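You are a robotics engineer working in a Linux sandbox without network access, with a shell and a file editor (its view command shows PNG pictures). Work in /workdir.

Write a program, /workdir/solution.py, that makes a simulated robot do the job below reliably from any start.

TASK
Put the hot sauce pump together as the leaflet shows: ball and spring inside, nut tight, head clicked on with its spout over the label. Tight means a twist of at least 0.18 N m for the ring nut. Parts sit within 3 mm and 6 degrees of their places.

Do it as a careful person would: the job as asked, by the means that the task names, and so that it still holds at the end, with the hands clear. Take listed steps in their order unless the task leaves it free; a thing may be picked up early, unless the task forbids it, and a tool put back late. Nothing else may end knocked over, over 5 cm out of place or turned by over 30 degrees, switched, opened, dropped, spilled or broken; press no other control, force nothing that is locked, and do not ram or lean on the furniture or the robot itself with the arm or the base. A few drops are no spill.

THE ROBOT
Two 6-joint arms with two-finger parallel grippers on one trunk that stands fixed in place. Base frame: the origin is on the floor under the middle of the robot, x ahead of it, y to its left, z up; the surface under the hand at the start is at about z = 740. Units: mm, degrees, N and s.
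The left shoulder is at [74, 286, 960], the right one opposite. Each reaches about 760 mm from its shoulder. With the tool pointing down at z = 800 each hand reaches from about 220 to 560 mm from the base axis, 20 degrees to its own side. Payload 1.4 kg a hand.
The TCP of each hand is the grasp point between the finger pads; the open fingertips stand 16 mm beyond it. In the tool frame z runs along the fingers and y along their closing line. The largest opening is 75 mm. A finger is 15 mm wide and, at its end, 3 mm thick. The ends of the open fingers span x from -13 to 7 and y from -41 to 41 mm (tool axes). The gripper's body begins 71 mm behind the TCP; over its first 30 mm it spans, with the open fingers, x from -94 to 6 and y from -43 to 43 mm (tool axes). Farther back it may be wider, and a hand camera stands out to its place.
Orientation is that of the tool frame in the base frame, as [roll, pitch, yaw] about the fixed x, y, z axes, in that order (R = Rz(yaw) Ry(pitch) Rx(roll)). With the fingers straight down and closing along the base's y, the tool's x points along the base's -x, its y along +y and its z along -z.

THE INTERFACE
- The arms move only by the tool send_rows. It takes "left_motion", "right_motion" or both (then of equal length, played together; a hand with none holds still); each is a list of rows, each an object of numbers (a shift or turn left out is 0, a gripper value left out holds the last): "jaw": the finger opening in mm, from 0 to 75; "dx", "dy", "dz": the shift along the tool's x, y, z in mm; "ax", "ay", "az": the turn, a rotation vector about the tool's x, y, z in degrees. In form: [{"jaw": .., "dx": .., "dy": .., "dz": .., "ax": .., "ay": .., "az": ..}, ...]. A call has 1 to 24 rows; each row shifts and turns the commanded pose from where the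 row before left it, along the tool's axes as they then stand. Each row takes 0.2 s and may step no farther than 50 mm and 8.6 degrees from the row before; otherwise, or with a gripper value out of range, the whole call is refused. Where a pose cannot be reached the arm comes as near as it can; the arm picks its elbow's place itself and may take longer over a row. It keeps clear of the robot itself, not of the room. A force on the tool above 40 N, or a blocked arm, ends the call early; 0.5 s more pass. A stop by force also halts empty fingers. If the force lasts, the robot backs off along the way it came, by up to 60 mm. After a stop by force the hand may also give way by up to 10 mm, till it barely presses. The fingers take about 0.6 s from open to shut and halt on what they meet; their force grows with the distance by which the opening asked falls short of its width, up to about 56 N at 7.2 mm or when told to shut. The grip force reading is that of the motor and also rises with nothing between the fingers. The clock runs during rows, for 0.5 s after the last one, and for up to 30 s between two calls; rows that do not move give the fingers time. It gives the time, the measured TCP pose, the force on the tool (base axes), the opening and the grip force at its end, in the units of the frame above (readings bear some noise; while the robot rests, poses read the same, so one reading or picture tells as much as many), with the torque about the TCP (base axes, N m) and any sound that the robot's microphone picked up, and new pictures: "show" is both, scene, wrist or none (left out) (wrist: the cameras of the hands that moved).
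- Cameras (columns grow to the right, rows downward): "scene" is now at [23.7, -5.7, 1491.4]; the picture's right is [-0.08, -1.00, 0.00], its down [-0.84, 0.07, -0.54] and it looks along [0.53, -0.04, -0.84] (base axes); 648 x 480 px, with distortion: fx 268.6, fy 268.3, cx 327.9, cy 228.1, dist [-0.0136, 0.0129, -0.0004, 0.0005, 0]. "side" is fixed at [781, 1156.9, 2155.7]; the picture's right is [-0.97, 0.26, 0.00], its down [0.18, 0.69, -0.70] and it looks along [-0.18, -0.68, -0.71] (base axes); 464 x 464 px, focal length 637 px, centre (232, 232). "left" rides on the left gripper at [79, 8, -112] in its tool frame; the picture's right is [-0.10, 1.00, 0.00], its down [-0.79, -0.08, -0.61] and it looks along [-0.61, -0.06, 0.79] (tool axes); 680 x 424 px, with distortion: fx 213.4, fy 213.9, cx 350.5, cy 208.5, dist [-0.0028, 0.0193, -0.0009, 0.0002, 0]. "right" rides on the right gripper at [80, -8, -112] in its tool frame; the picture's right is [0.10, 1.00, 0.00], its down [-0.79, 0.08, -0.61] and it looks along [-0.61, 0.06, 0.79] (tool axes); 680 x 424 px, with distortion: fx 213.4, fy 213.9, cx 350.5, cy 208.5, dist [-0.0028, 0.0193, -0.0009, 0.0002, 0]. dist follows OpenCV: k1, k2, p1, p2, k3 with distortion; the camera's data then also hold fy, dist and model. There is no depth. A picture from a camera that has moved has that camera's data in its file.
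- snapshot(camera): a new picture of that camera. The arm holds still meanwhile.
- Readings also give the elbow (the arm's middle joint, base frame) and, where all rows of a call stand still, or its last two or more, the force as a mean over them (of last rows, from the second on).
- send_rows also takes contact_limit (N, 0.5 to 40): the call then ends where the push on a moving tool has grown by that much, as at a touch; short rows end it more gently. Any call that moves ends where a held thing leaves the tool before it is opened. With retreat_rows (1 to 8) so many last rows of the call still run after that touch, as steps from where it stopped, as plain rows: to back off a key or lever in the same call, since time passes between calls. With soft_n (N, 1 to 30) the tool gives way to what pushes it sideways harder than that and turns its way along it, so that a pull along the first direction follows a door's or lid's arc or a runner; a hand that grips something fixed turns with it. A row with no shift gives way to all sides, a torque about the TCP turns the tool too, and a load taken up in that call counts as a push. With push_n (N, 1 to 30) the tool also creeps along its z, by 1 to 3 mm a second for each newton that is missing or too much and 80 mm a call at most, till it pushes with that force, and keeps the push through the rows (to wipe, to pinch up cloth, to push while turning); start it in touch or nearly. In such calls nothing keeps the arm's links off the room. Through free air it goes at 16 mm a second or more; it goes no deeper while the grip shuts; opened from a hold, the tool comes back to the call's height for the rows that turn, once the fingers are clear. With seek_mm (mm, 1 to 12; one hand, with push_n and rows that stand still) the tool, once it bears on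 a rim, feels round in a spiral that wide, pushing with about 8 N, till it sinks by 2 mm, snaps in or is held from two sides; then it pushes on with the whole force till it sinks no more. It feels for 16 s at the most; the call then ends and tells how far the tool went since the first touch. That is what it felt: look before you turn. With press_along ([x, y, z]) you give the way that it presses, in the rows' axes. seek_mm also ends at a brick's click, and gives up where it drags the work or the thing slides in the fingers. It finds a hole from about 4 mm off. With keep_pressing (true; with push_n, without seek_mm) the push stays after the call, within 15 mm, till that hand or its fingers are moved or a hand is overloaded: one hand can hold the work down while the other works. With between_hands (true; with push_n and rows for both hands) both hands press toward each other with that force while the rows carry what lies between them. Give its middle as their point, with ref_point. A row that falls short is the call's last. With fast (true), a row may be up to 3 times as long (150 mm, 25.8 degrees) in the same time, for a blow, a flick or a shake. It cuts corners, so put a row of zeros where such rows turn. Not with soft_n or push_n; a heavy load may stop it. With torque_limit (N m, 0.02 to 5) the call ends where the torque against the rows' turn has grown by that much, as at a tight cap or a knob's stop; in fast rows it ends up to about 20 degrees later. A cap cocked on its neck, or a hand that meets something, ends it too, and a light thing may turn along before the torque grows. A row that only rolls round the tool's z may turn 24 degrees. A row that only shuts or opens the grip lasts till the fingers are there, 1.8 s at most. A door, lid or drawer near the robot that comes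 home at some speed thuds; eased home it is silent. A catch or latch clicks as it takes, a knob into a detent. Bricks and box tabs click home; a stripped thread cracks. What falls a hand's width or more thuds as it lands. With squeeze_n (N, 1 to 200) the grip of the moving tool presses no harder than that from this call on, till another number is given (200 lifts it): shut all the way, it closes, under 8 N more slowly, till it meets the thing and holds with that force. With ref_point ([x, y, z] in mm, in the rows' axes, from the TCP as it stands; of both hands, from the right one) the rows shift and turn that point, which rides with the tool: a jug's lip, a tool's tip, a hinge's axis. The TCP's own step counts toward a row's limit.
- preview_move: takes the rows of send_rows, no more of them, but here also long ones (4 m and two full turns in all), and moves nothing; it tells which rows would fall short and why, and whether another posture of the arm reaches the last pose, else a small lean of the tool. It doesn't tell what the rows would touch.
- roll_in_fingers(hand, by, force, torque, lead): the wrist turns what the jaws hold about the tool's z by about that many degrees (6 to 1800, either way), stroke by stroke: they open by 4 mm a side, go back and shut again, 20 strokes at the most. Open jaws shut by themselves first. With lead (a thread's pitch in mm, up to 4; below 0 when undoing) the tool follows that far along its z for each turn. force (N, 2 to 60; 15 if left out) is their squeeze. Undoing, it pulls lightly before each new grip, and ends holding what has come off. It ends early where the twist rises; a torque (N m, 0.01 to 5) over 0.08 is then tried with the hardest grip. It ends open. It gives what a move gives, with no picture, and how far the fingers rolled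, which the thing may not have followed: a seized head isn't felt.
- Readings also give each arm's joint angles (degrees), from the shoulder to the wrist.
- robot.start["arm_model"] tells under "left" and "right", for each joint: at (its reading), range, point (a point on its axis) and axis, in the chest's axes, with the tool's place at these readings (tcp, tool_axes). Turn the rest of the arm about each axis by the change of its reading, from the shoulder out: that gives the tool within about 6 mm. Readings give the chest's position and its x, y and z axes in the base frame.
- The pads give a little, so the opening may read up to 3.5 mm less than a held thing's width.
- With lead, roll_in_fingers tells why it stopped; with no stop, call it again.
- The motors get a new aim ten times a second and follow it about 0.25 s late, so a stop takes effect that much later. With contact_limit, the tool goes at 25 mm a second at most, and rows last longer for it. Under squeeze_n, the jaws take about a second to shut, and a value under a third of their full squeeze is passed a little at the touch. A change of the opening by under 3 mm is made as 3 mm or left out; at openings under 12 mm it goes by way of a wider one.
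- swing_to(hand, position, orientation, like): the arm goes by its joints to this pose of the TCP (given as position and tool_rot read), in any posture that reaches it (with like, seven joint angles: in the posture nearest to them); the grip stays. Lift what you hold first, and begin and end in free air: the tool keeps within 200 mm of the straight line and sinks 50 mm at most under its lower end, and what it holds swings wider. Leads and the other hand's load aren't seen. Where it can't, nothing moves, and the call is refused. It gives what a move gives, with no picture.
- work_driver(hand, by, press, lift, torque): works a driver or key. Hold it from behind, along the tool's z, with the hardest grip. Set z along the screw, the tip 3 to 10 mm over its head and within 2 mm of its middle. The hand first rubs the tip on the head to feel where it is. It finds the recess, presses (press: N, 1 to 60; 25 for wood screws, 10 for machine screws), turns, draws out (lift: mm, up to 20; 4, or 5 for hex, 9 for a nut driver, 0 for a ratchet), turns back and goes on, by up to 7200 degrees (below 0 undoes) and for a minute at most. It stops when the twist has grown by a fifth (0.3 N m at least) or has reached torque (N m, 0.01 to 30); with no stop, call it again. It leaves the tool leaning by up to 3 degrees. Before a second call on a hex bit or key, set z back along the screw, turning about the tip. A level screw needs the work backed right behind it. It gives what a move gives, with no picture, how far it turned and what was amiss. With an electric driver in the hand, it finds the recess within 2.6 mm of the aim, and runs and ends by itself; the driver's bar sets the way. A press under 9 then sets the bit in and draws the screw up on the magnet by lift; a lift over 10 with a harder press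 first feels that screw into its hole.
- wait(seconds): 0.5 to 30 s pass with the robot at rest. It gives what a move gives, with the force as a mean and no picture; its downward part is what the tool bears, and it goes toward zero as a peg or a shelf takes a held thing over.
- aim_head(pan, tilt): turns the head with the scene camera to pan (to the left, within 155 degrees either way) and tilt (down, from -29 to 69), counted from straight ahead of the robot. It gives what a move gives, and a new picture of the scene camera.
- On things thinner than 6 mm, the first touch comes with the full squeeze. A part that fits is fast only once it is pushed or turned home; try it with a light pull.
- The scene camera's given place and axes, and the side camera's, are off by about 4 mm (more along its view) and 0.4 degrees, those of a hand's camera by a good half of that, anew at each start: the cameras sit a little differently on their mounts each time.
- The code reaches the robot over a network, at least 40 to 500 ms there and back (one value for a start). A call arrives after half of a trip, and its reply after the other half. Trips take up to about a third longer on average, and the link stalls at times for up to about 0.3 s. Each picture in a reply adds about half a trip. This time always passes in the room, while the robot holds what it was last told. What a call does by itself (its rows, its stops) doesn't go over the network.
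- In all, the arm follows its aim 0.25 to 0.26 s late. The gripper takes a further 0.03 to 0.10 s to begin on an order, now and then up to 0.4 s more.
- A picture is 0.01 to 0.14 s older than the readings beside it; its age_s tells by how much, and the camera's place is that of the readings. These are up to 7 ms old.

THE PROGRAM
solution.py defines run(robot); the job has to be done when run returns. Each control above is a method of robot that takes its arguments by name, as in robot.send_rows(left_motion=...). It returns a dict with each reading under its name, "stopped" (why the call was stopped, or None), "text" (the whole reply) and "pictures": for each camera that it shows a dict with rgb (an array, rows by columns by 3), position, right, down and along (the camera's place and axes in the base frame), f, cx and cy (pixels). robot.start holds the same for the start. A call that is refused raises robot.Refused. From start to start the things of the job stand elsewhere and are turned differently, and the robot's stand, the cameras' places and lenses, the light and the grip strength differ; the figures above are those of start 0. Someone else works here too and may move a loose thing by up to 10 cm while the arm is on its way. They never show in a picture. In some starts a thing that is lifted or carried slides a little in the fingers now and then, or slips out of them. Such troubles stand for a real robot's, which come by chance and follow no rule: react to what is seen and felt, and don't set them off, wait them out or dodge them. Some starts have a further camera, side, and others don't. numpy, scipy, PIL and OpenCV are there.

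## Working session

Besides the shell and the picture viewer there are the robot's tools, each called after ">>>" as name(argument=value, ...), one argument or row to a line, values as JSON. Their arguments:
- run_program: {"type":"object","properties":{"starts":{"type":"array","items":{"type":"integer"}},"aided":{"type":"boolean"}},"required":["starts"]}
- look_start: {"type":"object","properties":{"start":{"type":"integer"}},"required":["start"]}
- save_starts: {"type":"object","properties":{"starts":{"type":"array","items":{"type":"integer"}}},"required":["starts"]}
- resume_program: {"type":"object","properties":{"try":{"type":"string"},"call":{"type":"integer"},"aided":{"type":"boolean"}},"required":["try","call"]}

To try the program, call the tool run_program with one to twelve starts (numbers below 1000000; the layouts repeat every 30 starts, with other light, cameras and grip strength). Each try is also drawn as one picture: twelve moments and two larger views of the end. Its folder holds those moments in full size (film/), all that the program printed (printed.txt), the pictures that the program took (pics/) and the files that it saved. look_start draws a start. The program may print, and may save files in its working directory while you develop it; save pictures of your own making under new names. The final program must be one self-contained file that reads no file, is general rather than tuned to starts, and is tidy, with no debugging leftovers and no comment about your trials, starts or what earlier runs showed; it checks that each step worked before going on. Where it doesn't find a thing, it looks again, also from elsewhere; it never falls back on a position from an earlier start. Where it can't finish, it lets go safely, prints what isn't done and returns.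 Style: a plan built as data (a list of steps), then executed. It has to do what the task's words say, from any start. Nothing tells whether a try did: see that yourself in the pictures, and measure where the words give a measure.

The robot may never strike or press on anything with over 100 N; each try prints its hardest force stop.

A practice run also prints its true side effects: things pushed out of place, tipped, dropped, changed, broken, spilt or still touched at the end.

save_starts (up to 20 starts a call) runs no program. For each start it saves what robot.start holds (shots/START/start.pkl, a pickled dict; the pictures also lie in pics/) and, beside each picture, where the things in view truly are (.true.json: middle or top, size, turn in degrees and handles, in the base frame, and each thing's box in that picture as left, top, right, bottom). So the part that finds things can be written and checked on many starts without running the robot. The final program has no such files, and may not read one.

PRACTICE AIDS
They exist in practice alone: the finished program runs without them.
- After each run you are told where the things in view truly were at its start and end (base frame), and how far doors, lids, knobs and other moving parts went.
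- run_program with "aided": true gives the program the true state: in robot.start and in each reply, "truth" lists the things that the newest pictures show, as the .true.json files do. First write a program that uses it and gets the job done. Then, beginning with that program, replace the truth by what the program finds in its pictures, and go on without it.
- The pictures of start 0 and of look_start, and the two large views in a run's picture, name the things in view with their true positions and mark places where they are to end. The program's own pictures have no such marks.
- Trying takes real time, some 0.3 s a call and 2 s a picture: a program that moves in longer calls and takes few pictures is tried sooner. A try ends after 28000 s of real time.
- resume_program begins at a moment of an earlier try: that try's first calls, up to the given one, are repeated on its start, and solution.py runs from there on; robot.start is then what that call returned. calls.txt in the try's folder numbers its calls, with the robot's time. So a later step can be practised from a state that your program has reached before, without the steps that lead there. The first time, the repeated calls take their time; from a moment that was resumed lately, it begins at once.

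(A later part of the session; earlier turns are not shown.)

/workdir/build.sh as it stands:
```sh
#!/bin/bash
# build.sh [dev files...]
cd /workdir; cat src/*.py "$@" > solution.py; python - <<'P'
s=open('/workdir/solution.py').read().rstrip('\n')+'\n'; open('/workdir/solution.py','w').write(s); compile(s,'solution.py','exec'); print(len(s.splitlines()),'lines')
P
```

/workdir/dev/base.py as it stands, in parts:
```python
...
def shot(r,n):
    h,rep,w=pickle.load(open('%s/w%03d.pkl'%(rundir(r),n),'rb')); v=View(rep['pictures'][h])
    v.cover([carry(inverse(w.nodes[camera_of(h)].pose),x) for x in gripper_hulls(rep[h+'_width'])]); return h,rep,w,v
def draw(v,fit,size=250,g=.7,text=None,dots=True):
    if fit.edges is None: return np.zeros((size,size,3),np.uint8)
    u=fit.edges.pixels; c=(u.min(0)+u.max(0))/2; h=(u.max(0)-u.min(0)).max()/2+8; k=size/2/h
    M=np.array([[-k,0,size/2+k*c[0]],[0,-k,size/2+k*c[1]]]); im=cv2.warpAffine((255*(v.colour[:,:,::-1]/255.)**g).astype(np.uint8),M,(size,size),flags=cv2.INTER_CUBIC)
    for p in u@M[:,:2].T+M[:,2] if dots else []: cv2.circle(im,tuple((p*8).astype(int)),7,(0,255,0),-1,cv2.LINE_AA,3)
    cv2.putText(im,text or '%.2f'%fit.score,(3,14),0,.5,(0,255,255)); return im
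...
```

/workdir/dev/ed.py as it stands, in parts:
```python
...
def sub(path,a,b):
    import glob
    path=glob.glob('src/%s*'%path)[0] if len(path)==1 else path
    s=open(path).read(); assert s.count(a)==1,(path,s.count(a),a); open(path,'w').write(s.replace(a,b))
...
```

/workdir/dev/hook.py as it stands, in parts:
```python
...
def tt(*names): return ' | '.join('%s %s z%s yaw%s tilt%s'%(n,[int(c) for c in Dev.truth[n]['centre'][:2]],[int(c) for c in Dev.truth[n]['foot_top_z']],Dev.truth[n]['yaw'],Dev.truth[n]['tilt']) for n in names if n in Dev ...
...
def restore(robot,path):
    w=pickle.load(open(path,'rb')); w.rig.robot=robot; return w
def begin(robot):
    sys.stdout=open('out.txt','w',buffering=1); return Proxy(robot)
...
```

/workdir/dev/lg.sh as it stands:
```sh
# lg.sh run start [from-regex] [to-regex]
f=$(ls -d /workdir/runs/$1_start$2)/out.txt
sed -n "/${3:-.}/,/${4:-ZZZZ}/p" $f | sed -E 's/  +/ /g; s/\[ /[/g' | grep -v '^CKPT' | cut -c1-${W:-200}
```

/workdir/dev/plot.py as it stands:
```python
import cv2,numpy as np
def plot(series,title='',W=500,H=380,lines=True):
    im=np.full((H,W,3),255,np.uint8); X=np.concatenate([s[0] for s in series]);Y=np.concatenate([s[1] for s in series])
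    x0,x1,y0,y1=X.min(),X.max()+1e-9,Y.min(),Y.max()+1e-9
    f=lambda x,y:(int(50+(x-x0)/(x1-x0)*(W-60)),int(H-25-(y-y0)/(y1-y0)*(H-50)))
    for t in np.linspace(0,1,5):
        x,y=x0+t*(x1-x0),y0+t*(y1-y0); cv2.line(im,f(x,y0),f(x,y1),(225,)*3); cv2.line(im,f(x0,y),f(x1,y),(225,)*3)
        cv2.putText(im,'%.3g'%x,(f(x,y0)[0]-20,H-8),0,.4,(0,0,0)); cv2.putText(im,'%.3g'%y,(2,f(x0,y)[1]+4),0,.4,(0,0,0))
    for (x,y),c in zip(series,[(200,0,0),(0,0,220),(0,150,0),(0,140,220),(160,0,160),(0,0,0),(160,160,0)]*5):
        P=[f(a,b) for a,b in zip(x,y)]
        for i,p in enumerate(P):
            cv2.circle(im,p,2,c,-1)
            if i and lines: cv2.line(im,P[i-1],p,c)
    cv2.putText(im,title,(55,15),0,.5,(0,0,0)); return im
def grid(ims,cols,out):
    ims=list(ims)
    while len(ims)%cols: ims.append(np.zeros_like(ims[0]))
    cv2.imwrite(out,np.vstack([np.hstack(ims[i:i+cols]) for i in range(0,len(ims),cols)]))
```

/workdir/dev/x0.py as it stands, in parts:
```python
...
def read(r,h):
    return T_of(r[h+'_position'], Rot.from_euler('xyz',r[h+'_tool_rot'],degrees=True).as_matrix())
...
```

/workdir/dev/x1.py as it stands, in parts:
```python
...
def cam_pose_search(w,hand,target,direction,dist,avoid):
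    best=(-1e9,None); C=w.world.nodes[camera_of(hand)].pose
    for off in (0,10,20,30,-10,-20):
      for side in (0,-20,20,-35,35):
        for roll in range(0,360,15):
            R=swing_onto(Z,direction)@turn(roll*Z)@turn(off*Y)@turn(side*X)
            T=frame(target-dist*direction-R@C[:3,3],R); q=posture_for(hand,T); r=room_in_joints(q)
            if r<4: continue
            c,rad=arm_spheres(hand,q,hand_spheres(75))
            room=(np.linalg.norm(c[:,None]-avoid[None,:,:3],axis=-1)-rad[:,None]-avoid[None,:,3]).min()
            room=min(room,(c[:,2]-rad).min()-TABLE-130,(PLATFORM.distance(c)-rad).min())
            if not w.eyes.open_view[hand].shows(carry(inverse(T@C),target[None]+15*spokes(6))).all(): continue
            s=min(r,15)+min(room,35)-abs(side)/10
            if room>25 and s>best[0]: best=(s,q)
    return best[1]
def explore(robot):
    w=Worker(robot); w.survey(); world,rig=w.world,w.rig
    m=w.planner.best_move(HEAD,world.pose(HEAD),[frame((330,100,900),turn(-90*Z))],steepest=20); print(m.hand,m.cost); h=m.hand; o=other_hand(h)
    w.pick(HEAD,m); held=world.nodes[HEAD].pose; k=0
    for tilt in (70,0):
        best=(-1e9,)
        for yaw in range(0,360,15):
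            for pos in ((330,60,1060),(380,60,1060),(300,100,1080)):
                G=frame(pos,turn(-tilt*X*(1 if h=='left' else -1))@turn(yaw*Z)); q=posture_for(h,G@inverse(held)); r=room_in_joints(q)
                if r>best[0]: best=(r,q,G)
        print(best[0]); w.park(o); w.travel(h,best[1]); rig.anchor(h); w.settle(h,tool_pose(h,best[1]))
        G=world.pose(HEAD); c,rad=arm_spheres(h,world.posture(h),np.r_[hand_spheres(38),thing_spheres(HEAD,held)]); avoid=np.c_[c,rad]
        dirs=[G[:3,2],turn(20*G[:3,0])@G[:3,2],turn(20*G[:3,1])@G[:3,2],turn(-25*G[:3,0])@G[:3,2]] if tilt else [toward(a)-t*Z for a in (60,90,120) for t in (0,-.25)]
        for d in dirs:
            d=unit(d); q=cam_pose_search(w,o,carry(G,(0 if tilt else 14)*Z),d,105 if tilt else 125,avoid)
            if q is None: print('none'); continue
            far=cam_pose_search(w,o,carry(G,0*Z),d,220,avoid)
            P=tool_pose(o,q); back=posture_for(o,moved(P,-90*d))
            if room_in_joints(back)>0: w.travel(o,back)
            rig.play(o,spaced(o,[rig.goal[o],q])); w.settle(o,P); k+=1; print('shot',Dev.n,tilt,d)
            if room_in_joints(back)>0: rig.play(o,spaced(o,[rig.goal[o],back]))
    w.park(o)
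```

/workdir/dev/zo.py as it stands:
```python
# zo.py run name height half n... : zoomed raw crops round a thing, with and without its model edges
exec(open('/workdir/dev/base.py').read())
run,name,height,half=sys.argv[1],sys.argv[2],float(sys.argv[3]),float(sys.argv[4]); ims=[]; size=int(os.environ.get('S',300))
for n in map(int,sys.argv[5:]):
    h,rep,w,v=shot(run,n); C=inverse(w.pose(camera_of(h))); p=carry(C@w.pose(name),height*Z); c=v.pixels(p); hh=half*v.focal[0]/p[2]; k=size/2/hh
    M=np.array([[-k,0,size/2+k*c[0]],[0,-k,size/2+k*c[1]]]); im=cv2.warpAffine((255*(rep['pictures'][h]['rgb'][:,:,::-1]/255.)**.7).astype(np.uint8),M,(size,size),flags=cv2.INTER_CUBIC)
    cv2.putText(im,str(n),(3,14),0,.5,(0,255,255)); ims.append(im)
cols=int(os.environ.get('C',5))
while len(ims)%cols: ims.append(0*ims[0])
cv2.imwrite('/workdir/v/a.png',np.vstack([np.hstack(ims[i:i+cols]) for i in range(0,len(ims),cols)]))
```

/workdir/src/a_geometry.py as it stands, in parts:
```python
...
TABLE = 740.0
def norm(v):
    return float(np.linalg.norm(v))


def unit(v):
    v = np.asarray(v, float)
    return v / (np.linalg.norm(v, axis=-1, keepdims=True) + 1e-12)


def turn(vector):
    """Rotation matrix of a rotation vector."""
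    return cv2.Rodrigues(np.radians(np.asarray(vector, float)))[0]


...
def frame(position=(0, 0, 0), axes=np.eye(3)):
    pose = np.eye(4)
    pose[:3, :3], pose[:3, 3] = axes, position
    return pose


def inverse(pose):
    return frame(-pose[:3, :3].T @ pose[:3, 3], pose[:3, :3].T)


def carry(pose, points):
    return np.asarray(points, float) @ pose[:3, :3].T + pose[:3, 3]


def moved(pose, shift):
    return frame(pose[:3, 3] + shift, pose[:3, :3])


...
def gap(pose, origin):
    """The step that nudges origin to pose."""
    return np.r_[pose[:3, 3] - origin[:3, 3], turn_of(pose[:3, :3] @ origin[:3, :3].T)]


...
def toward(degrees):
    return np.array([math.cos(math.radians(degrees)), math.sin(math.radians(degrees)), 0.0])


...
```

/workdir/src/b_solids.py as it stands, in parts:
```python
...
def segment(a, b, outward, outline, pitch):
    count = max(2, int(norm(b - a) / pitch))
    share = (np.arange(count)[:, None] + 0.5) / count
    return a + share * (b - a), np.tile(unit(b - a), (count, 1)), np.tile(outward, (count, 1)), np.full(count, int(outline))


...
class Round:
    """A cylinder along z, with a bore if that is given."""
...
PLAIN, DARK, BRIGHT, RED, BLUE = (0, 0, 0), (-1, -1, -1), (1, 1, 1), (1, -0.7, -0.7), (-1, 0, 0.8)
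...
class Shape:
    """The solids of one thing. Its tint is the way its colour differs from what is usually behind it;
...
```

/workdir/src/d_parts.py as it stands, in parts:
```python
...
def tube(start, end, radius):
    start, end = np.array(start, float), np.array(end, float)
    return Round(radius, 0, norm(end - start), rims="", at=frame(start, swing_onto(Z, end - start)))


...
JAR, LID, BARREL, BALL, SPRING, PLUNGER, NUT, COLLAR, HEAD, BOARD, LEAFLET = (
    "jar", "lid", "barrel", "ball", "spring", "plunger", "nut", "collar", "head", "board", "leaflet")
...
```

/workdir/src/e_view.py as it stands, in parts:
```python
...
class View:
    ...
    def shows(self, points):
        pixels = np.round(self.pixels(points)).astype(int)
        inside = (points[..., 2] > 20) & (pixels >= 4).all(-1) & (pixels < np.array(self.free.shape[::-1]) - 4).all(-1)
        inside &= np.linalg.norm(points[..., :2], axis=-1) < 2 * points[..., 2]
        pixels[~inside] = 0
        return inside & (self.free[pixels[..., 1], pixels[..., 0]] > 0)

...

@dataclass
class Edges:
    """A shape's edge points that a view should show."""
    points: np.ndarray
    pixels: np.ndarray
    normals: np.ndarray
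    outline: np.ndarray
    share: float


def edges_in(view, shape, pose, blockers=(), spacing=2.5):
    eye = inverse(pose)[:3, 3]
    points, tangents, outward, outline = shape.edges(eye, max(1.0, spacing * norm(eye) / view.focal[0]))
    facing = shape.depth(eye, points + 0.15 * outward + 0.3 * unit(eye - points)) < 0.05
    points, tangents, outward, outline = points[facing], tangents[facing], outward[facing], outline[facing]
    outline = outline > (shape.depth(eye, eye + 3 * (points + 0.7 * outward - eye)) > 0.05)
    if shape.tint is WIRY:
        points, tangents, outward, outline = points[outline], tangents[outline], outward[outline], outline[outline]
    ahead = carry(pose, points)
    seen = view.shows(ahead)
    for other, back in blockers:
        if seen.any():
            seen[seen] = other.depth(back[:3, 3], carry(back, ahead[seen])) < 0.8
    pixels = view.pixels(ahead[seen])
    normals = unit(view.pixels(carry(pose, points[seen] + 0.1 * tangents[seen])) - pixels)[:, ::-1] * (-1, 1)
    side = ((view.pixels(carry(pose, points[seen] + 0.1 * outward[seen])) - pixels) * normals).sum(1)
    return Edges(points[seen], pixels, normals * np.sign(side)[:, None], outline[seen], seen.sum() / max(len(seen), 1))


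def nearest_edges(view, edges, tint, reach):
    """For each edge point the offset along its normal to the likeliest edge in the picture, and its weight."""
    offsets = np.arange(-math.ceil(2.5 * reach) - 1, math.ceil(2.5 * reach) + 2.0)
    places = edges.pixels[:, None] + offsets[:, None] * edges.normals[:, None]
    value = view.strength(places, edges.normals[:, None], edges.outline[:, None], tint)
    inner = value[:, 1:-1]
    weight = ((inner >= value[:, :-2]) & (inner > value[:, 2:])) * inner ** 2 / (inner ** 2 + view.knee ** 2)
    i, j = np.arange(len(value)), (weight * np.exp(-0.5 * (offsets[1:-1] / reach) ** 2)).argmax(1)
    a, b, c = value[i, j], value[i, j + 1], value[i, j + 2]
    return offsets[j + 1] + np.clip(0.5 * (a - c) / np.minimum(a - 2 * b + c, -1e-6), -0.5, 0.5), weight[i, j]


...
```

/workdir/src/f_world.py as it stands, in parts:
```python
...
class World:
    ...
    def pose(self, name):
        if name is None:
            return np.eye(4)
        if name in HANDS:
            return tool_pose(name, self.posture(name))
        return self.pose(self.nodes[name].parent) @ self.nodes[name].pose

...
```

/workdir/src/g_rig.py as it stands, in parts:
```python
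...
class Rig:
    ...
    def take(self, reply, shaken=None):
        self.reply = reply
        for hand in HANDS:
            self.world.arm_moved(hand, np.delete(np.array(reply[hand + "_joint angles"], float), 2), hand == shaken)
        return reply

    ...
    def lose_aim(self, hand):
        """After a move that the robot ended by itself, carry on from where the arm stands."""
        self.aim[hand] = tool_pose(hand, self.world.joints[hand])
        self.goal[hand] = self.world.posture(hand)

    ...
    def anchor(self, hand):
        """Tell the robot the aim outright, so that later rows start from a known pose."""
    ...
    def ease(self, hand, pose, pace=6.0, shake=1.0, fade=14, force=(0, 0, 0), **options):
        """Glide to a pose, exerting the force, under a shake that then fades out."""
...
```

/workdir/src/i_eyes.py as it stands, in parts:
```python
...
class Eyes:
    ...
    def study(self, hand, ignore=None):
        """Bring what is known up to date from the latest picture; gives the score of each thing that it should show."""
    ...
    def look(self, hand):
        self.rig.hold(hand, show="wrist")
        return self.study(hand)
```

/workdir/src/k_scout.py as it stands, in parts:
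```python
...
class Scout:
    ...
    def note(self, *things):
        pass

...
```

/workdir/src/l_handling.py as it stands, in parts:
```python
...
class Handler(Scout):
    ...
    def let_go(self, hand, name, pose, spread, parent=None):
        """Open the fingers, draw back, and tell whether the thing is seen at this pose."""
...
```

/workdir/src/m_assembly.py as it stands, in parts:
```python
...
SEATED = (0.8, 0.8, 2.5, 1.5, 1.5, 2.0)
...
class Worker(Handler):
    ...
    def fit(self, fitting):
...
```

```bash
cd /workdir && bash dev/lg.sh 021 0 | grep -v '^ find' | tail -40; S=380 C=4 python dev/zo.py 021:0 head 12 36 $(grep '^shot' runs/021_start0/out.txt | awk '{print $2}')
```

```text
 pic 5 l 
 pic 6 l 
 pic 7 r 
 pic 8 r 
 pic 9 r 
 pic 10 r 
 pic 11 r 
 pic 12 r 
 [22 57s] label vote -0.48540064412313466
left 13.283933090792056
 pic 13 l lid 0.83 jar 0.39 head 0.70 collar 0.81
 pic 14 l lid 0.84 jar 0.39 head 0.69
 pic 15 l lid 0.69 head 0.68
 [30 96s] pick miss [-2.68 -1.13 -1.36]
 pic 16 l lid 0.77 head 0.67
 [31 101s] pick miss [-0.2 -0.75 0.06]
 [33 104s] grip 36.8 56.0
 pic 17 l lid 0.69 jar 0.39 head 0.77
30.28021790360576
 pic 18 l head 0.64
 shifted head 0.00->0.58 [3.43 4.78 3.73 -5.06 1.17 2.51]
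 pic 19 r head 0.58
shot 19 70 [0. 0.94 0.35]
 pic 20 r head 0.50
shot 20 70 [-0.08 0.76 0.64]
 pic 21 r head 0.67
shot 21 70 [0.33 0.85 0.41]
 pic 22 r head 0.56
shot 22 70 [0.11 0.99 -0.07]
-12.32895258938892
Traceback (most recent call last):
 File "solution.py", line 2184, in run
 try: explore(robot)
 ~~~~~~~^^^^^^^
 File "solution.py", line 2211, in explore
 print(best[0]); w.park(o); w.travel(h,best[1]); rig.anchor(h); w.settle(h,tool_pose(h,best[1]))
 ~~~~~~~~^^^^^^^^^^^
 File "solution.py", line 1609, in travel
 raise Trouble(f"the {hand} arm cannot reach that far")
sol.Trouble: the left arm cannot reach that far
```

View /workdir/v/a.png

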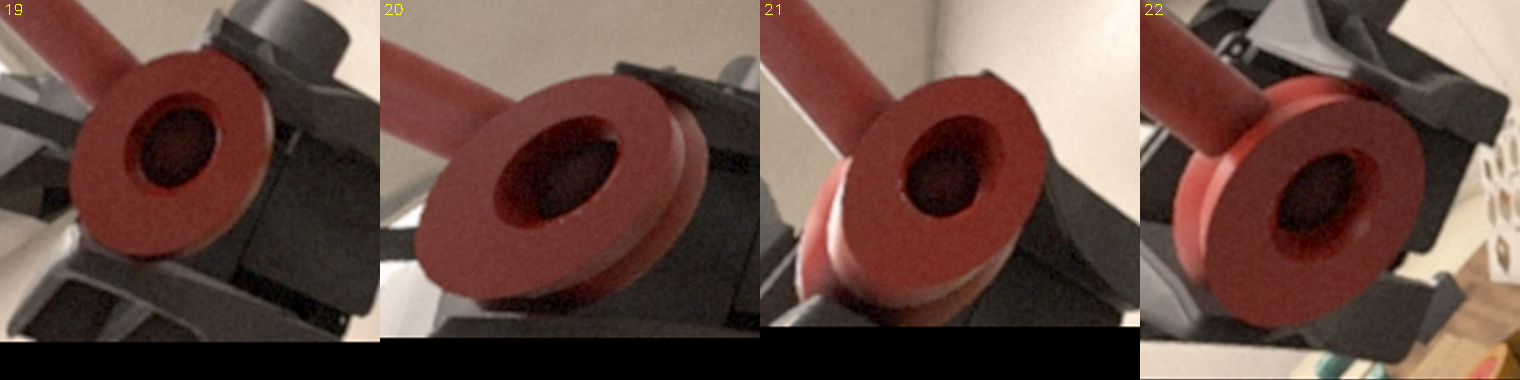

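```bash
cd /workdir && python - <<'E'
s=open('dev/x1.py').read()
s=s.replace("for tilt in (70,0):","for tilt in (0,45):").replace("for pos in ((330,60,1060),(380,60,1060),(300,100,1080)):","for pos in ((330,120,960),(380,120,960),(330,150,940),(400,140,950)):")
s=s.replace("[toward(a)-t*Z for a in (60,90,120) for t in (0,-.25)]","[toward(a)-t*Z for a in (60,90,120) for t in (0,.3)]").replace("dirs=[G[:3,2],turn(20*G[:3,0])@G[:3,2],turn(20*G[:3,1])@G[:3,2],turn(-25*G[:3,0])@G[:3,2]] if tilt","dirs=[unit(np.cross(G[:3,2],np.cross(toward(a)-Z*.5,G[:3,2]))) for a in (60,90,120)] if tilt").replace("105 if tilt else 125","115").replace("(0 if tilt else 14)","14").replace("frame(pos,turn(-tilt*X*(1 if h=='left' else -1))","frame(pos,turn(tilt*X*(1 if h=='left' else -1))").replace("-TABLE-130","-TABLE-100")
s=s.replace("if r>best[0]: best=(r,q,G)","if r>5 and r-60*abs((G[:3,1])[1])>best[0]: best=(r-60*abs(G[1,1]),q,G)")
open('dev/x1.py','w').write(s)
E
./build.sh dev/hook.py dev/x1.py
```

```text
2222 lines
```

>>> run_program(
  starts=[0],
  aided=true,
)

```text
start 0: the program ran to its end; ended at 152 s after 49 calls; force stops 0; side effects: sp head is still touched; picture: runs/022_start0/film.png
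truly, at the start (base frame, mm): steel sauce jar middle [456.0, -98.0, 796.0], turned -112.0 degrees; pump lid middle [542.0, 109.0, 755.0], turned -93.0 degrees; pump barrel middle [659.0, -187.0, 792.0], turned -21.0 degrees; pump spring middle [558.0, -310.0, 774.0], turned -128.0 degrees; pump plunger middle [664.0, -69.0, 780.0], turned -120.0 degrees; portion collar middle [360.0, 44.0, 747.0], turned -41.0 degrees; ring nut middle [320.0, -330.0, 750.0], turned 137.0 degrees; spout head middle [432.0, 227.0, 754.0], turned -85.0 degrees; drying board middle [536.0, -291.0, 762.0], turned -99.0 degrees
truly, at the end (base frame, mm): steel sauce jar middle [456.0, -98.0, 796.0], turned -112.0 degrees; pump lid middle [542.0, 109.0, 755.0], turned -93.0 degrees; pump barrel middle [659.0, -187.0, 792.0], turned -21.0 degrees; valve ball middle [645.0, -344.0, 747.0], turned -3.0 degrees; pump spring middle [558.0, -310.0, 774.0], turned -128.0 degrees; pump plunger middle [664.0, -69.0, 780.0], turned -120.0 degrees; portion collar middle [360.0, 44.0, 747.0], turned -41.0 degrees; ring nut middle [320.0, -330.0, 750.0], turned 137.0 degrees; spout head middle [292.0, 156.0, 956.0], turned -89.0 degrees; drying board middle [536.0, -291.0, 762.0], turned -99.0 degrees
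```

```bash
cd /workdir && bash dev/lg.sh 022 0 | grep -v '^ find' | tail -24; S=480 C=3 python dev/zo.py 022:0 head 14 36 $(grep '^shot' runs/022_start0/out.txt | awk '{print $2}') 14 16 17
```

```text
 [30 96s] pick miss [-4.22 -1.81 -2.37]
 pic 16 l lid 0.73 head 0.68
 [31 101s] pick miss [-1.62 -1.3 -0.63]
 [33 104s] grip 36.8 55.9
 pic 17 l lid 0.69 jar 0.39 head 0.76
23.040554850619987
 pic 18 l head 0.68 collar 0.64
none
none
 pic 19 r lid 0.79 head 0.41
shot 19 0 [0. 1. 0.]
 pic 20 r head 0.23
shot 20 0 [0. 0.96 -0.29]
none
none
-1000000000.0
Traceback (most recent call last):
 File "solution.py", line 2184, in run
 try: explore(robot)
 ~~~~~~~^^^^^^^
 File "solution.py", line 2211, in explore
 print(best[0]); w.park(o); w.travel(h,best[1]); rig.anchor(h); w.settle(h,tool_pose(h,best[1]))
 ~~~~^^^
IndexError: tuple index out of range
```

View /workdir/v/a.png

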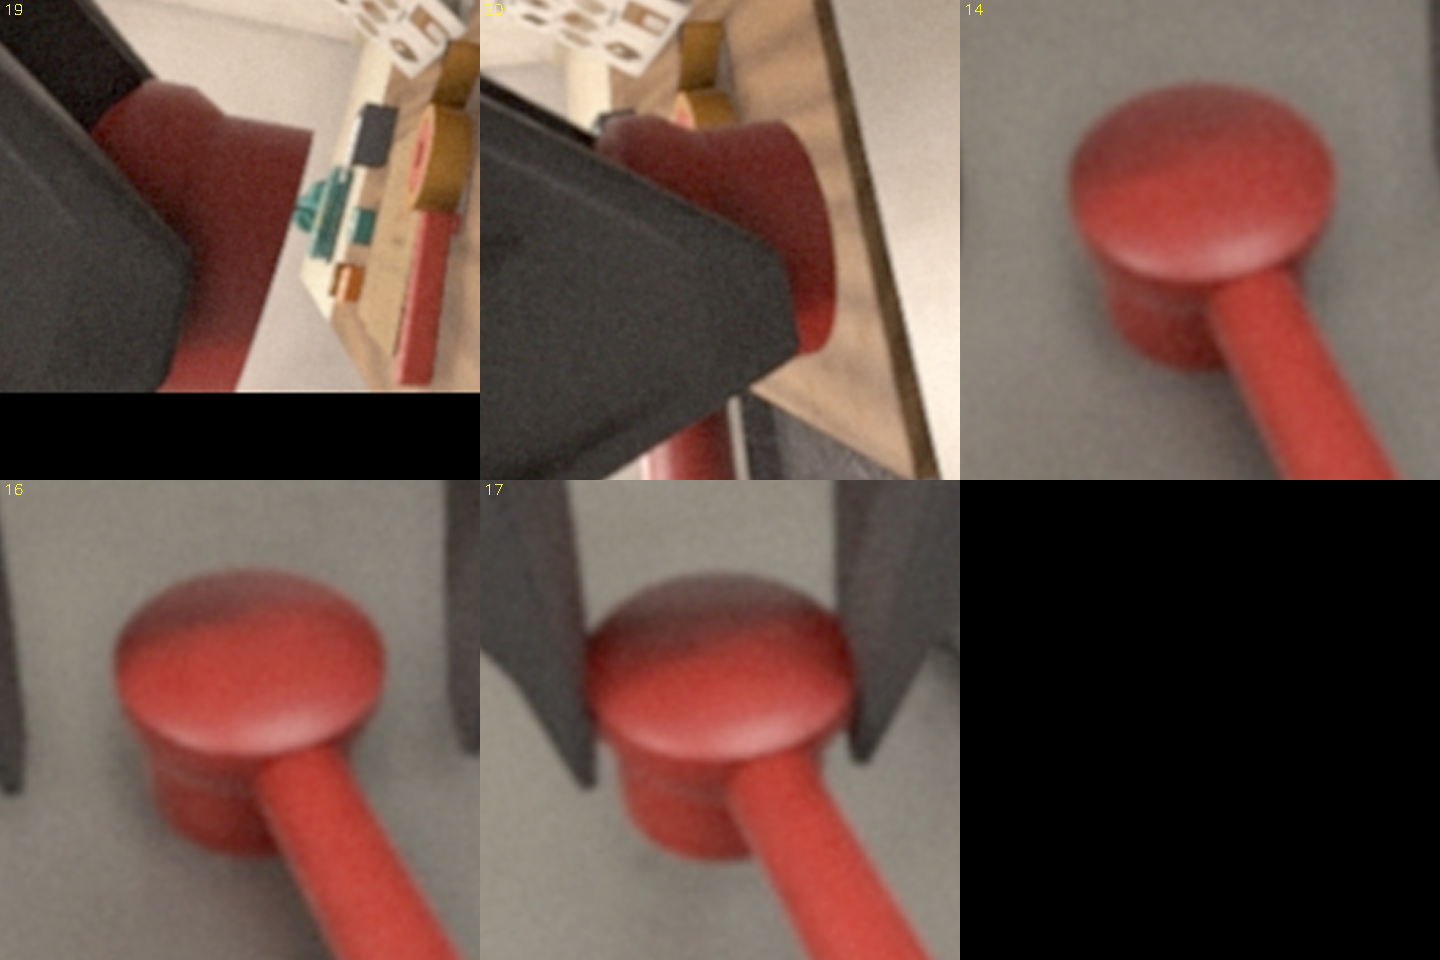

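```bash
cd /workdir && grep -n CKPT runs/020_start0/out.txt | tail -4; sed -n '410,418p' runs/020_start0/calls.txt | cut -c1-200; cat > dev/x2.py <<'E'
def run(robot):
    robot=begin(robot)
    try: explore(robot)
    except Exception: traceback.print_exc(file=sys.stdout)
def explore(robot):
    w=restore(robot,'/workdir/runs/020_start0/ck_headon.pkl'); world,rig=w.world,w.rig; h='left'
    w.eyes.look(h); print(tt(HEAD,PLUNGER,LID))
    down=world.pose(h)[:3,:3].T@-Z
    r=rig.take(robot.send_rows(left_motion=[{'dz':0.0}]*3,push_n=25,seek_mm=6,press_along=down.tolist(),show='wrist')); print(r['text']); print({k:v for k,v in r.items() if k not in('pictures','text','truth')})
    w.eyes.study(h); print(tt(HEAD,PLUNGER,LID),carry(inverse(world.pose(LID)),world.pose(HEAD)[:3,3]))
E
./build.sh dev/hook.py dev/x2.py
```

```text
455:CKPT headon call 414
477:CKPT pressed call 424
484:CKPT 10 call 428
487:CKPT 11 call 430
410 1471.1 s send_rows
411 1475.7 s send_rows
412 1480.2 s send_rows
413 1484.8 s send_rows
414 1488.9 s send_rows
415 1491.9 s send_rows
416 1494.9 s send_rows
417 1497.9 s send_rows
418 1500.8 s send_rows
2191 lines
```

>>> resume_program(
  try="020_start0",
  call=414,
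  aided=true,
)

```text
start 0: the program ran to its end; ended at 1509 s after 2 calls; force stops 0; side effects: sp head is still touched; picture: runs/023_start0/film.png
truly, at the start (base frame, mm): steel sauce jar middle [456.0, -98.0, 796.0], turned -112.0 degrees; pump lid middle [542.0, 109.0, 755.0], turned -93.0 degrees; pump barrel middle [659.0, -187.0, 792.0], turned -21.0 degrees; pump spring middle [558.0, -310.0, 774.0], turned -128.0 degrees; pump plunger middle [664.0, -69.0, 780.0], turned -120.0 degrees; portion collar middle [360.0, 44.0, 747.0], turned -41.0 degrees; ring nut middle [320.0, -330.0, 750.0], turned 137.0 degrees; spout head middle [432.0, 227.0, 754.0], turned -85.0 degrees; drying board middle [536.0, -291.0, 762.0], turned -99.0 degrees
truly, at the end (base frame, mm): steel sauce jar middle [324.0, -63.0, 796.0], turned -115.0 degrees; pump lid middle [324.0, -63.0, 860.0], turned -115.0 degrees; pump barrel middle [324.0, -63.0, 826.0], turned 5.0 degrees; pump spring middle [324.0, -64.0, 825.0], turned -96.0 degrees; pump plunger middle [325.0, -64.0, 886.0], turned -98.0 degrees; portion collar middle [325.0, -64.0, 889.0], turned -6.0 degrees; ring nut middle [324.0, -63.0, 871.0], turned -157.0 degrees; spout head middle [286.0, -50.0, 931.0], turned -111.0 degrees; drying board middle [536.0, -291.0, 762.0], turned -99.0 degrees
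```

```bash
cd /workdir; cat runs/023_start0/out.txt | cut -c1-1500; cat runs/023_start0/calls.txt | tail -3
```

```text
    pic 1 l lid 0.93 nut 0.32 head 0.61 collar 0.62
head [282, -44] z[925, 956] yaw-111.0 tilt1 | plunger [323, -62] z[845, 926] yaw-98.0 tilt0 | lid [323, -63] z[845, 875] yaw-115.0 tilt0
clock: 1509.0
left_position: [322.3, -67.0, 944.2]
left_tool_rot: [-179.4, 23.1, 146.8]
left_wrist_force: [-4.3, 7.3, 9.7]
left_mean force: [-1.83, 2.02, 9.37]
left_moment: [0.01, 0.05, -0.03]
left_width: 36.4
left_grip_force: 56.0
left_joint angles: [55.4, 29.0, 0.0, 76.6, 52.7, 97.9, 20.6]
left_elbow: [144.0, 177.9, 1191.1]
right_position: [307.1, -456.2, 1073.0]
right_tool_rot: [176.4, 30.0, 142.1]
right_wrist_force: [-0.2, -0.6, 0.4]
right_mean force: [0.38, -0.17, 0.13]
right_moment: [0.01, 0.02, -0.04]
right_width: 49.7
right_grip_force: 0.2
right_joint angles: [-33.7, -10.6, 0.0, 95.0, 65.4, 88.5, 3.6]
right_elbow: [35.9, -284.0, 1220.0]
left joints allow a turn about the tool's z of: [140.0, -90.0]
the left tool went since the first touch: [0.8, -1.0, -4.4]
chest position: [-0.3, 0.1, 960.0]
chest axes: [[1.0, 0.0, 0.0002], [0.0, 1.0, -0.0001], [-0.0002, 0.0001, 1.0]]
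head pan, tilt: [-4.7, 57.6]
{'stopped': None, 'clock': 1509.0, 'left_position': [322.3, -67.0, 944.2], 'left_tool_rot': [-179.4, 23.1, 146.8], 'left_wrist_force': [-4.3, 7.3, 9.7], 'left_mean force': [-1.83, 2.02, 9.37], 'left_moment': [0.01, 0.05, -0.03], 'left_width': 36.4, 'left_grip_force': 56.0, 'left_joint angles': [55.4, 29.0, 0.0, 76.6, 52.7, 97.9, 20.6], 'left_elbow': [144.0, 177.9, 1191.1], 'right_position': [307.1, -456.2, 1073.0], 'right_tool_rot': [176.4, 30.0, 142.1], 'right_wrist_force': [-0.2, -0.6, 0.4], 'right_mean force': [0.38, -0.17, 0.13], 'right_moment': [0.01, 0.02, -0.04], 'right_width': 49.7, 'right_grip_force': 0.2, 'right_joint angles': [-33.7, -10.6, 0.0, 95.0, 65.4, 88.5, 3.6], 'right_elbow': [35.9, -284.0, 1220.0], "left joints allow a turn about the tool's z of": [140.0, -90.0], 'the left tool went since the first touch': [0.8, -1.0, -4.4], 'chest position': [-0.3, 0.1, 960.0], 'chest axes': [[1.0, 0.0, 0.0002], [0.0, 1.0, -0.0001], [-0.0002, 0.0001, 1.0]], 'head pan, tilt': [-4.7, 57.6]}
    pic 2 l lid 0.83 nut 0.38 head 0.58 collar 0.64
head [286, -50] z[914, 947] yaw-111.0 tilt2 | plunger [325, -64] z[844, 927] yaw-98.0 tilt2 | lid [324, -63] z[845, 875] yaw-115.0 tilt0 [-1.82 -5.62 68.02]
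414 1488.9 s send_rows
415 1490.2 s send_rows
416 1509.0 s send_rows
```

```bash
cd /workdir && cat >> dev/x2.py <<'E'
    rig.lose_aim(h); rig.anchor(h); print('anchored',tt(HEAD,PLUNGER,LID))
    T=world.pose(h)
    for F in (6,10,14,18,22,26,30,34,37):
        T=moved(T,(world.pose(h)[2,3]-T[2,3])*Z)
        r=rig.ease(h,T,shake=.8,fade=6,force=-F*Z,show='wrist'); w.eyes.study(h)
        w.note('F',F,r[h+'_wrist_force'],gap(world.pose(h),T),carry(inverse(world.pose(LID)),world.pose(HEAD)[:3,3]),tt(HEAD,PLUNGER))
        if 'click' in r['text']: print(r['text']); print({k:v for k,v in r.items() if k not in('pictures','text','truth')}); break
    T=moved(T,(world.pose(h)[2,3]-T[2,3])*Z)
    for F in (0,-3,-6):
        r=rig.ease(h,T,shake=.8,fade=6,force=-F*Z,show='wrist'); w.eyes.study(h)
        w.note('F',F,r[h+'_wrist_force'],gap(world.pose(h),T),carry(inverse(world.pose(LID)),world.pose(HEAD)[:3,3]),tt(HEAD,PLUNGER,LID))
    rig.ease(h,T,shake=.8,fade=6)
    w.let_go(h,HEAD,world.pose(HEAD),SEATED,LID); print(tt(HEAD,PLUNGER,LID,COLLAR),carry(inverse(world.pose(LID)),world.pose(HEAD)[:3,3]))
E
./build.sh dev/hook.py dev/x2.py
```

```text
2204 lines
```

>>> resume_program(
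  try="020_start0",
  call=414,
  aided=true,
)

```text
start 0: the program ran to its end; ended at 1530 s after 10 calls; force stops 1, the hardest at 40 N; side effects: sp head is still touched; picture: runs/024_start0/film.png
truly, at the start (base frame, mm): steel sauce jar middle [456.0, -98.0, 796.0], turned -112.0 degrees; pump lid middle [542.0, 109.0, 755.0], turned -93.0 degrees; pump barrel middle [659.0, -187.0, 792.0], turned -21.0 degrees; pump spring middle [558.0, -310.0, 774.0], turned -128.0 degrees; pump plunger middle [664.0, -69.0, 780.0], turned -120.0 degrees; portion collar middle [360.0, 44.0, 747.0], turned -41.0 degrees; ring nut middle [320.0, -330.0, 750.0], turned 137.0 degrees; spout head middle [432.0, 227.0, 754.0], turned -85.0 degrees; drying board middle [536.0, -291.0, 762.0], turned -99.0 degrees
truly, at the end (base frame, mm): steel sauce jar middle [324.0, -63.0, 796.0], turned -115.0 degrees; pump lid middle [324.0, -63.0, 860.0], turned -115.0 degrees; pump plunger middle [324.0, -63.0, 885.0], turned -98.0 degrees; portion collar middle [325.0, -64.0, 889.0], turned -6.0 degrees; ring nut middle [324.0, -63.0, 871.0], turned -157.0 degrees; spout head middle [285.0, -47.0, 926.0], turned -111.0 degrees; drying board middle [536.0, -291.0, 762.0], turned -99.0 degrees
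```

```bash
cd /workdir; bash dev/lg.sh 024 0 anchored | cut -c1-330
```

```text
anchored head [286, -50] z[914, 947] yaw-111.0 tilt2 | plunger [325, -64] z[845, 927] yaw-98.0 tilt2 | lid [324, -63] z[845, 875] yaw-115.0 tilt0
 pic 3 l lid 0.92 nut 0.29 head 0.57 collar 0.52
 [4 1513s] F 6 [-0.9, 1.2, 3.6] [-2.13 0.48 -0.85 0.36 0.26 -0.36] [-1.22 -4.58 69.23] head [286, -49] z[914, 947] yaw-111.0 tilt2 | plunger [325, -64] z[845, 927] yaw-98.0 tilt1
 pic 4 l lid 0.92 nut 0.29 head 0.58 collar 0.50
 [5 1516s] F 10 [-0.8, 0.3, 8.5] [-2.47 1.58 -0.28 0.32 0.4 -0.33] [-0.43 -3.66 68.94] head [285, -48] z[914, 947] yaw-111.0 tilt2 | plunger [325, -63] z[845, 926] yaw-98.0 tilt1
 pic 5 l lid 0.87 nut 0.30 head 0.59 collar 0.52
 [6 1519s] F 14 [-0.1, -1.7, 14.8] [-2.9 1.54 -0.25 0.62 0.64 -0.28] [-0.56 -3.1 68.74] head [285, -48] z[914, 947] yaw-111.0 tilt2 | plunger [324, -63] z[845, 926] yaw-98.0 tilt0
 pic 6 l lid 0.80 nut 0.31 head 0.60 collar 0.53
 [7 1522s] F 18 [-1.7, 0.7, 16.4] [-2.81 1.54 -0.38 0.48 0.55 -0.44] [-0.57 -3.23 68.37] head [285, -48] z[913, 946] yaw-111.0 tilt2 | plunger [324, -63] z[845, 926] yaw-98.0 tilt0
 pic 7 l lid 0.79 nut 0.30 head 0.60 collar 0.51
 [8 1525s] F 22 [-1.1, 0.9, 19.5] [-2.88 1.64 -0.48 0.53 0.6 -0.36] [-0.48 -3.04 67.86] head [285, -48] z[913, 945] yaw-111.0 tilt2 | plunger [325, -63] z[845, 926] yaw-98.0 tilt0
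 shifted lid 0.00->0.73 [1.5 -6.58 -1.91 1.34 0.04 0.31]
 pic 8 l lid 0.73 jar 0.00 nut 0.30 head 0.60 collar 0.48
 [9 1528s] F 26 [-0.7, -0.6, 24.2] [-4.22 4.13 -4.33 1.32 1.33 -0.22] [-0.38 -2.82 67.81] head [285, -48] z[913, 945] yaw-111.0 tilt1 | plunger [325, -63] z[845, 926] yaw-98.0 tilt0
 SOUND ['heard: snap']
 STOPPED send_rows stopped in row 3 (left hand): the force on the tool passed its limit at 40 N (the readings are from after the stop); the commanded pose is now the measured one
Traceback (most recent call last):
 File "solution.py", line 2184, in run
 try: explore(robot)
 ~~~~~~~^^^^^^^
 File "solution.py", line 2196, in explore
 r=rig.ease(h,T,shake=.8,fade=6,force=-F*Z,show='wrist'); w.eyes.study(h)
 File "solution.py", line 991, in ease
 return self.play(hand, postures, extra + self.yielding(hand, postures[-1], force), shaken=True, **options)
 ~~~~~~~~~^^^^^^^^^^^^^^^^^^^^^^^^^^^^^^^^^^^^^^^^^^^^^^^^^^^^^^^^^^^^^^^^^^^^^^^^^^^^^^^^^^^^^^^^^^
 File "solution.py", line 947, in play
 raise Trouble(f"the {hand} arm stopped: {reply['stopped']}")
sol.Trouble: the left arm stopped: stopped in row 3 (left hand): the force on the tool passed its limit at 40 N (the readings are from after the stop); the commanded pose is now the measured one
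```

```bash
cd /workdir && mkdir -p bak/02 && cp src/*.py bak/02/ && cat dev/ed.py && python - <<'E'
exec(open('/workdir/dev/ed.py').read())
sub('b','''@dataclass
class Block:''','''@dataclass
class Turned:
    """A smooth body about the z axis, of which only the outline shows. Its profile lists radius and height."""
    profile: tuple
    at: np.ndarray = None

    def edges(self, eye, pitch):
        profile, found = np.array(self.profile, float), []
        normals = unit(np.diff(profile, axis=0)[:, ::-1] * (1, -1))
        grazing = (normals * (profile[:-1] - (0, eye[2]))).sum(1) / (normals[:, 0] * norm(eye[:2]) + 1e-9)
        limits = np.arccos(np.clip(grazing, -1, 1))

        def around(angles, pair):
            angles = np.atleast_1d(angles) + math.atan2(eye[1], eye[0])
            return np.c_[pair[0] * np.cos(angles), pair[0] * np.sin(angles), np.full(len(angles), pair[1])]

        for i, side in itertools.product(range(len(normals)), (1, -1)):
            if 0 < limits[i] < math.pi:
                ends = [around(side * limits[i], pair)[0] for pair in (profile[i], profile[i + 1], normals[i])]
                found.append(segment(*ends, True, pitch))
            if i and limits[i] != limits[i - 1] and np.linalg.det(normals[i - 1:i + 1]) > 0:
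                count = math.ceil(abs(limits[i] - limits[i - 1]) * profile[i, 0] / pitch)
                angles = side * (limits[i - 1] + (limits[i] - limits[i - 1]) * (np.arange(count) + 0.5) / count)
                outward = around(angles, unit(normals[i] + normals[i - 1]))
                found.append((around(angles, profile[i]), np.cross(Z, around(angles, (1, 0))), outward, np.full(count, 1)))
        return found

    @cached_property
    def core(self):
        return [Round(min(a[0], b[0]), a[1], b[1]) for a, b in zip(self.profile, self.profile[1:]) if b[1] > a[1]]

    def depth(self, eye, ends):
        return sum(piece.depth(eye, ends) for piece in self.core)

    def distance(self, points):
        return np.min([piece.distance(points) for piece in self.core], axis=0) - 1


@dataclass
class Block:''')
E
cat > dev/hc.py <<'E'
exec(open('/workdir/dev/base.py').read())
from scipy.optimize import minimize
def head(p):
    r0,z1,r2,z2,r3,z3,r4,z4,zs,rs,ys,yn,rn,zs2=p
    return Shape([Turned(((0,0),(r0,0),(r0,z1),(r2,z2),(r3,z3),(r4,z4),(0,29))),tube((0,-19,zs),(0,-ys,zs2),rs),tube((0,-yn,14),(0,-yn,3),rn)],RED)
p0=np.array([16,14,18.6,18.5,19,25.5,12,28,20.5,5.8,88,97,5,20.5])
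if __name__=='__main__':
    S=[shot(*x) for x in [('022:0',n) for n in (14,16,17,18,19,20)]+[('021:0',n) for n in (18,20,21,22)]+[('020:0',n) for n in (221,224,233,244)]]
    ims=[]
    for h,rep,w,v in S:
        f=w.fit(v,h,HEAD,head(p0),slack=np.diag([4.,4,4,3,3,3])**2); ims.append(draw(v,f,380))
    while len(ims)%5: ims.append(0*ims[0])
    cv2.imwrite('v/a.png',np.vstack([np.hstack(ims[i:i+5]) for i in range(0,len(ims),5)]))
E
python dev/hc.py
```

```text
import os; os.chdir('/workdir')
def sub(path,a,b):
    import glob
    path=glob.glob('src/%s*'%path)[0] if len(path)==1 else path
    s=open(path).read(); assert s.count(a)==1,(path,s.count(a),a); open(path,'w').write(s.replace(a,b))
def cut(path,a,b,new):
    import glob
    path=glob.glob('src/%s*'%path)[0] if len(path)==1 else path
    s=open(path).read(); i=s.index(a); j=s.index(b,i) if b else len(s); open(path,'w').write(s[:i]+new+s[j:])
```

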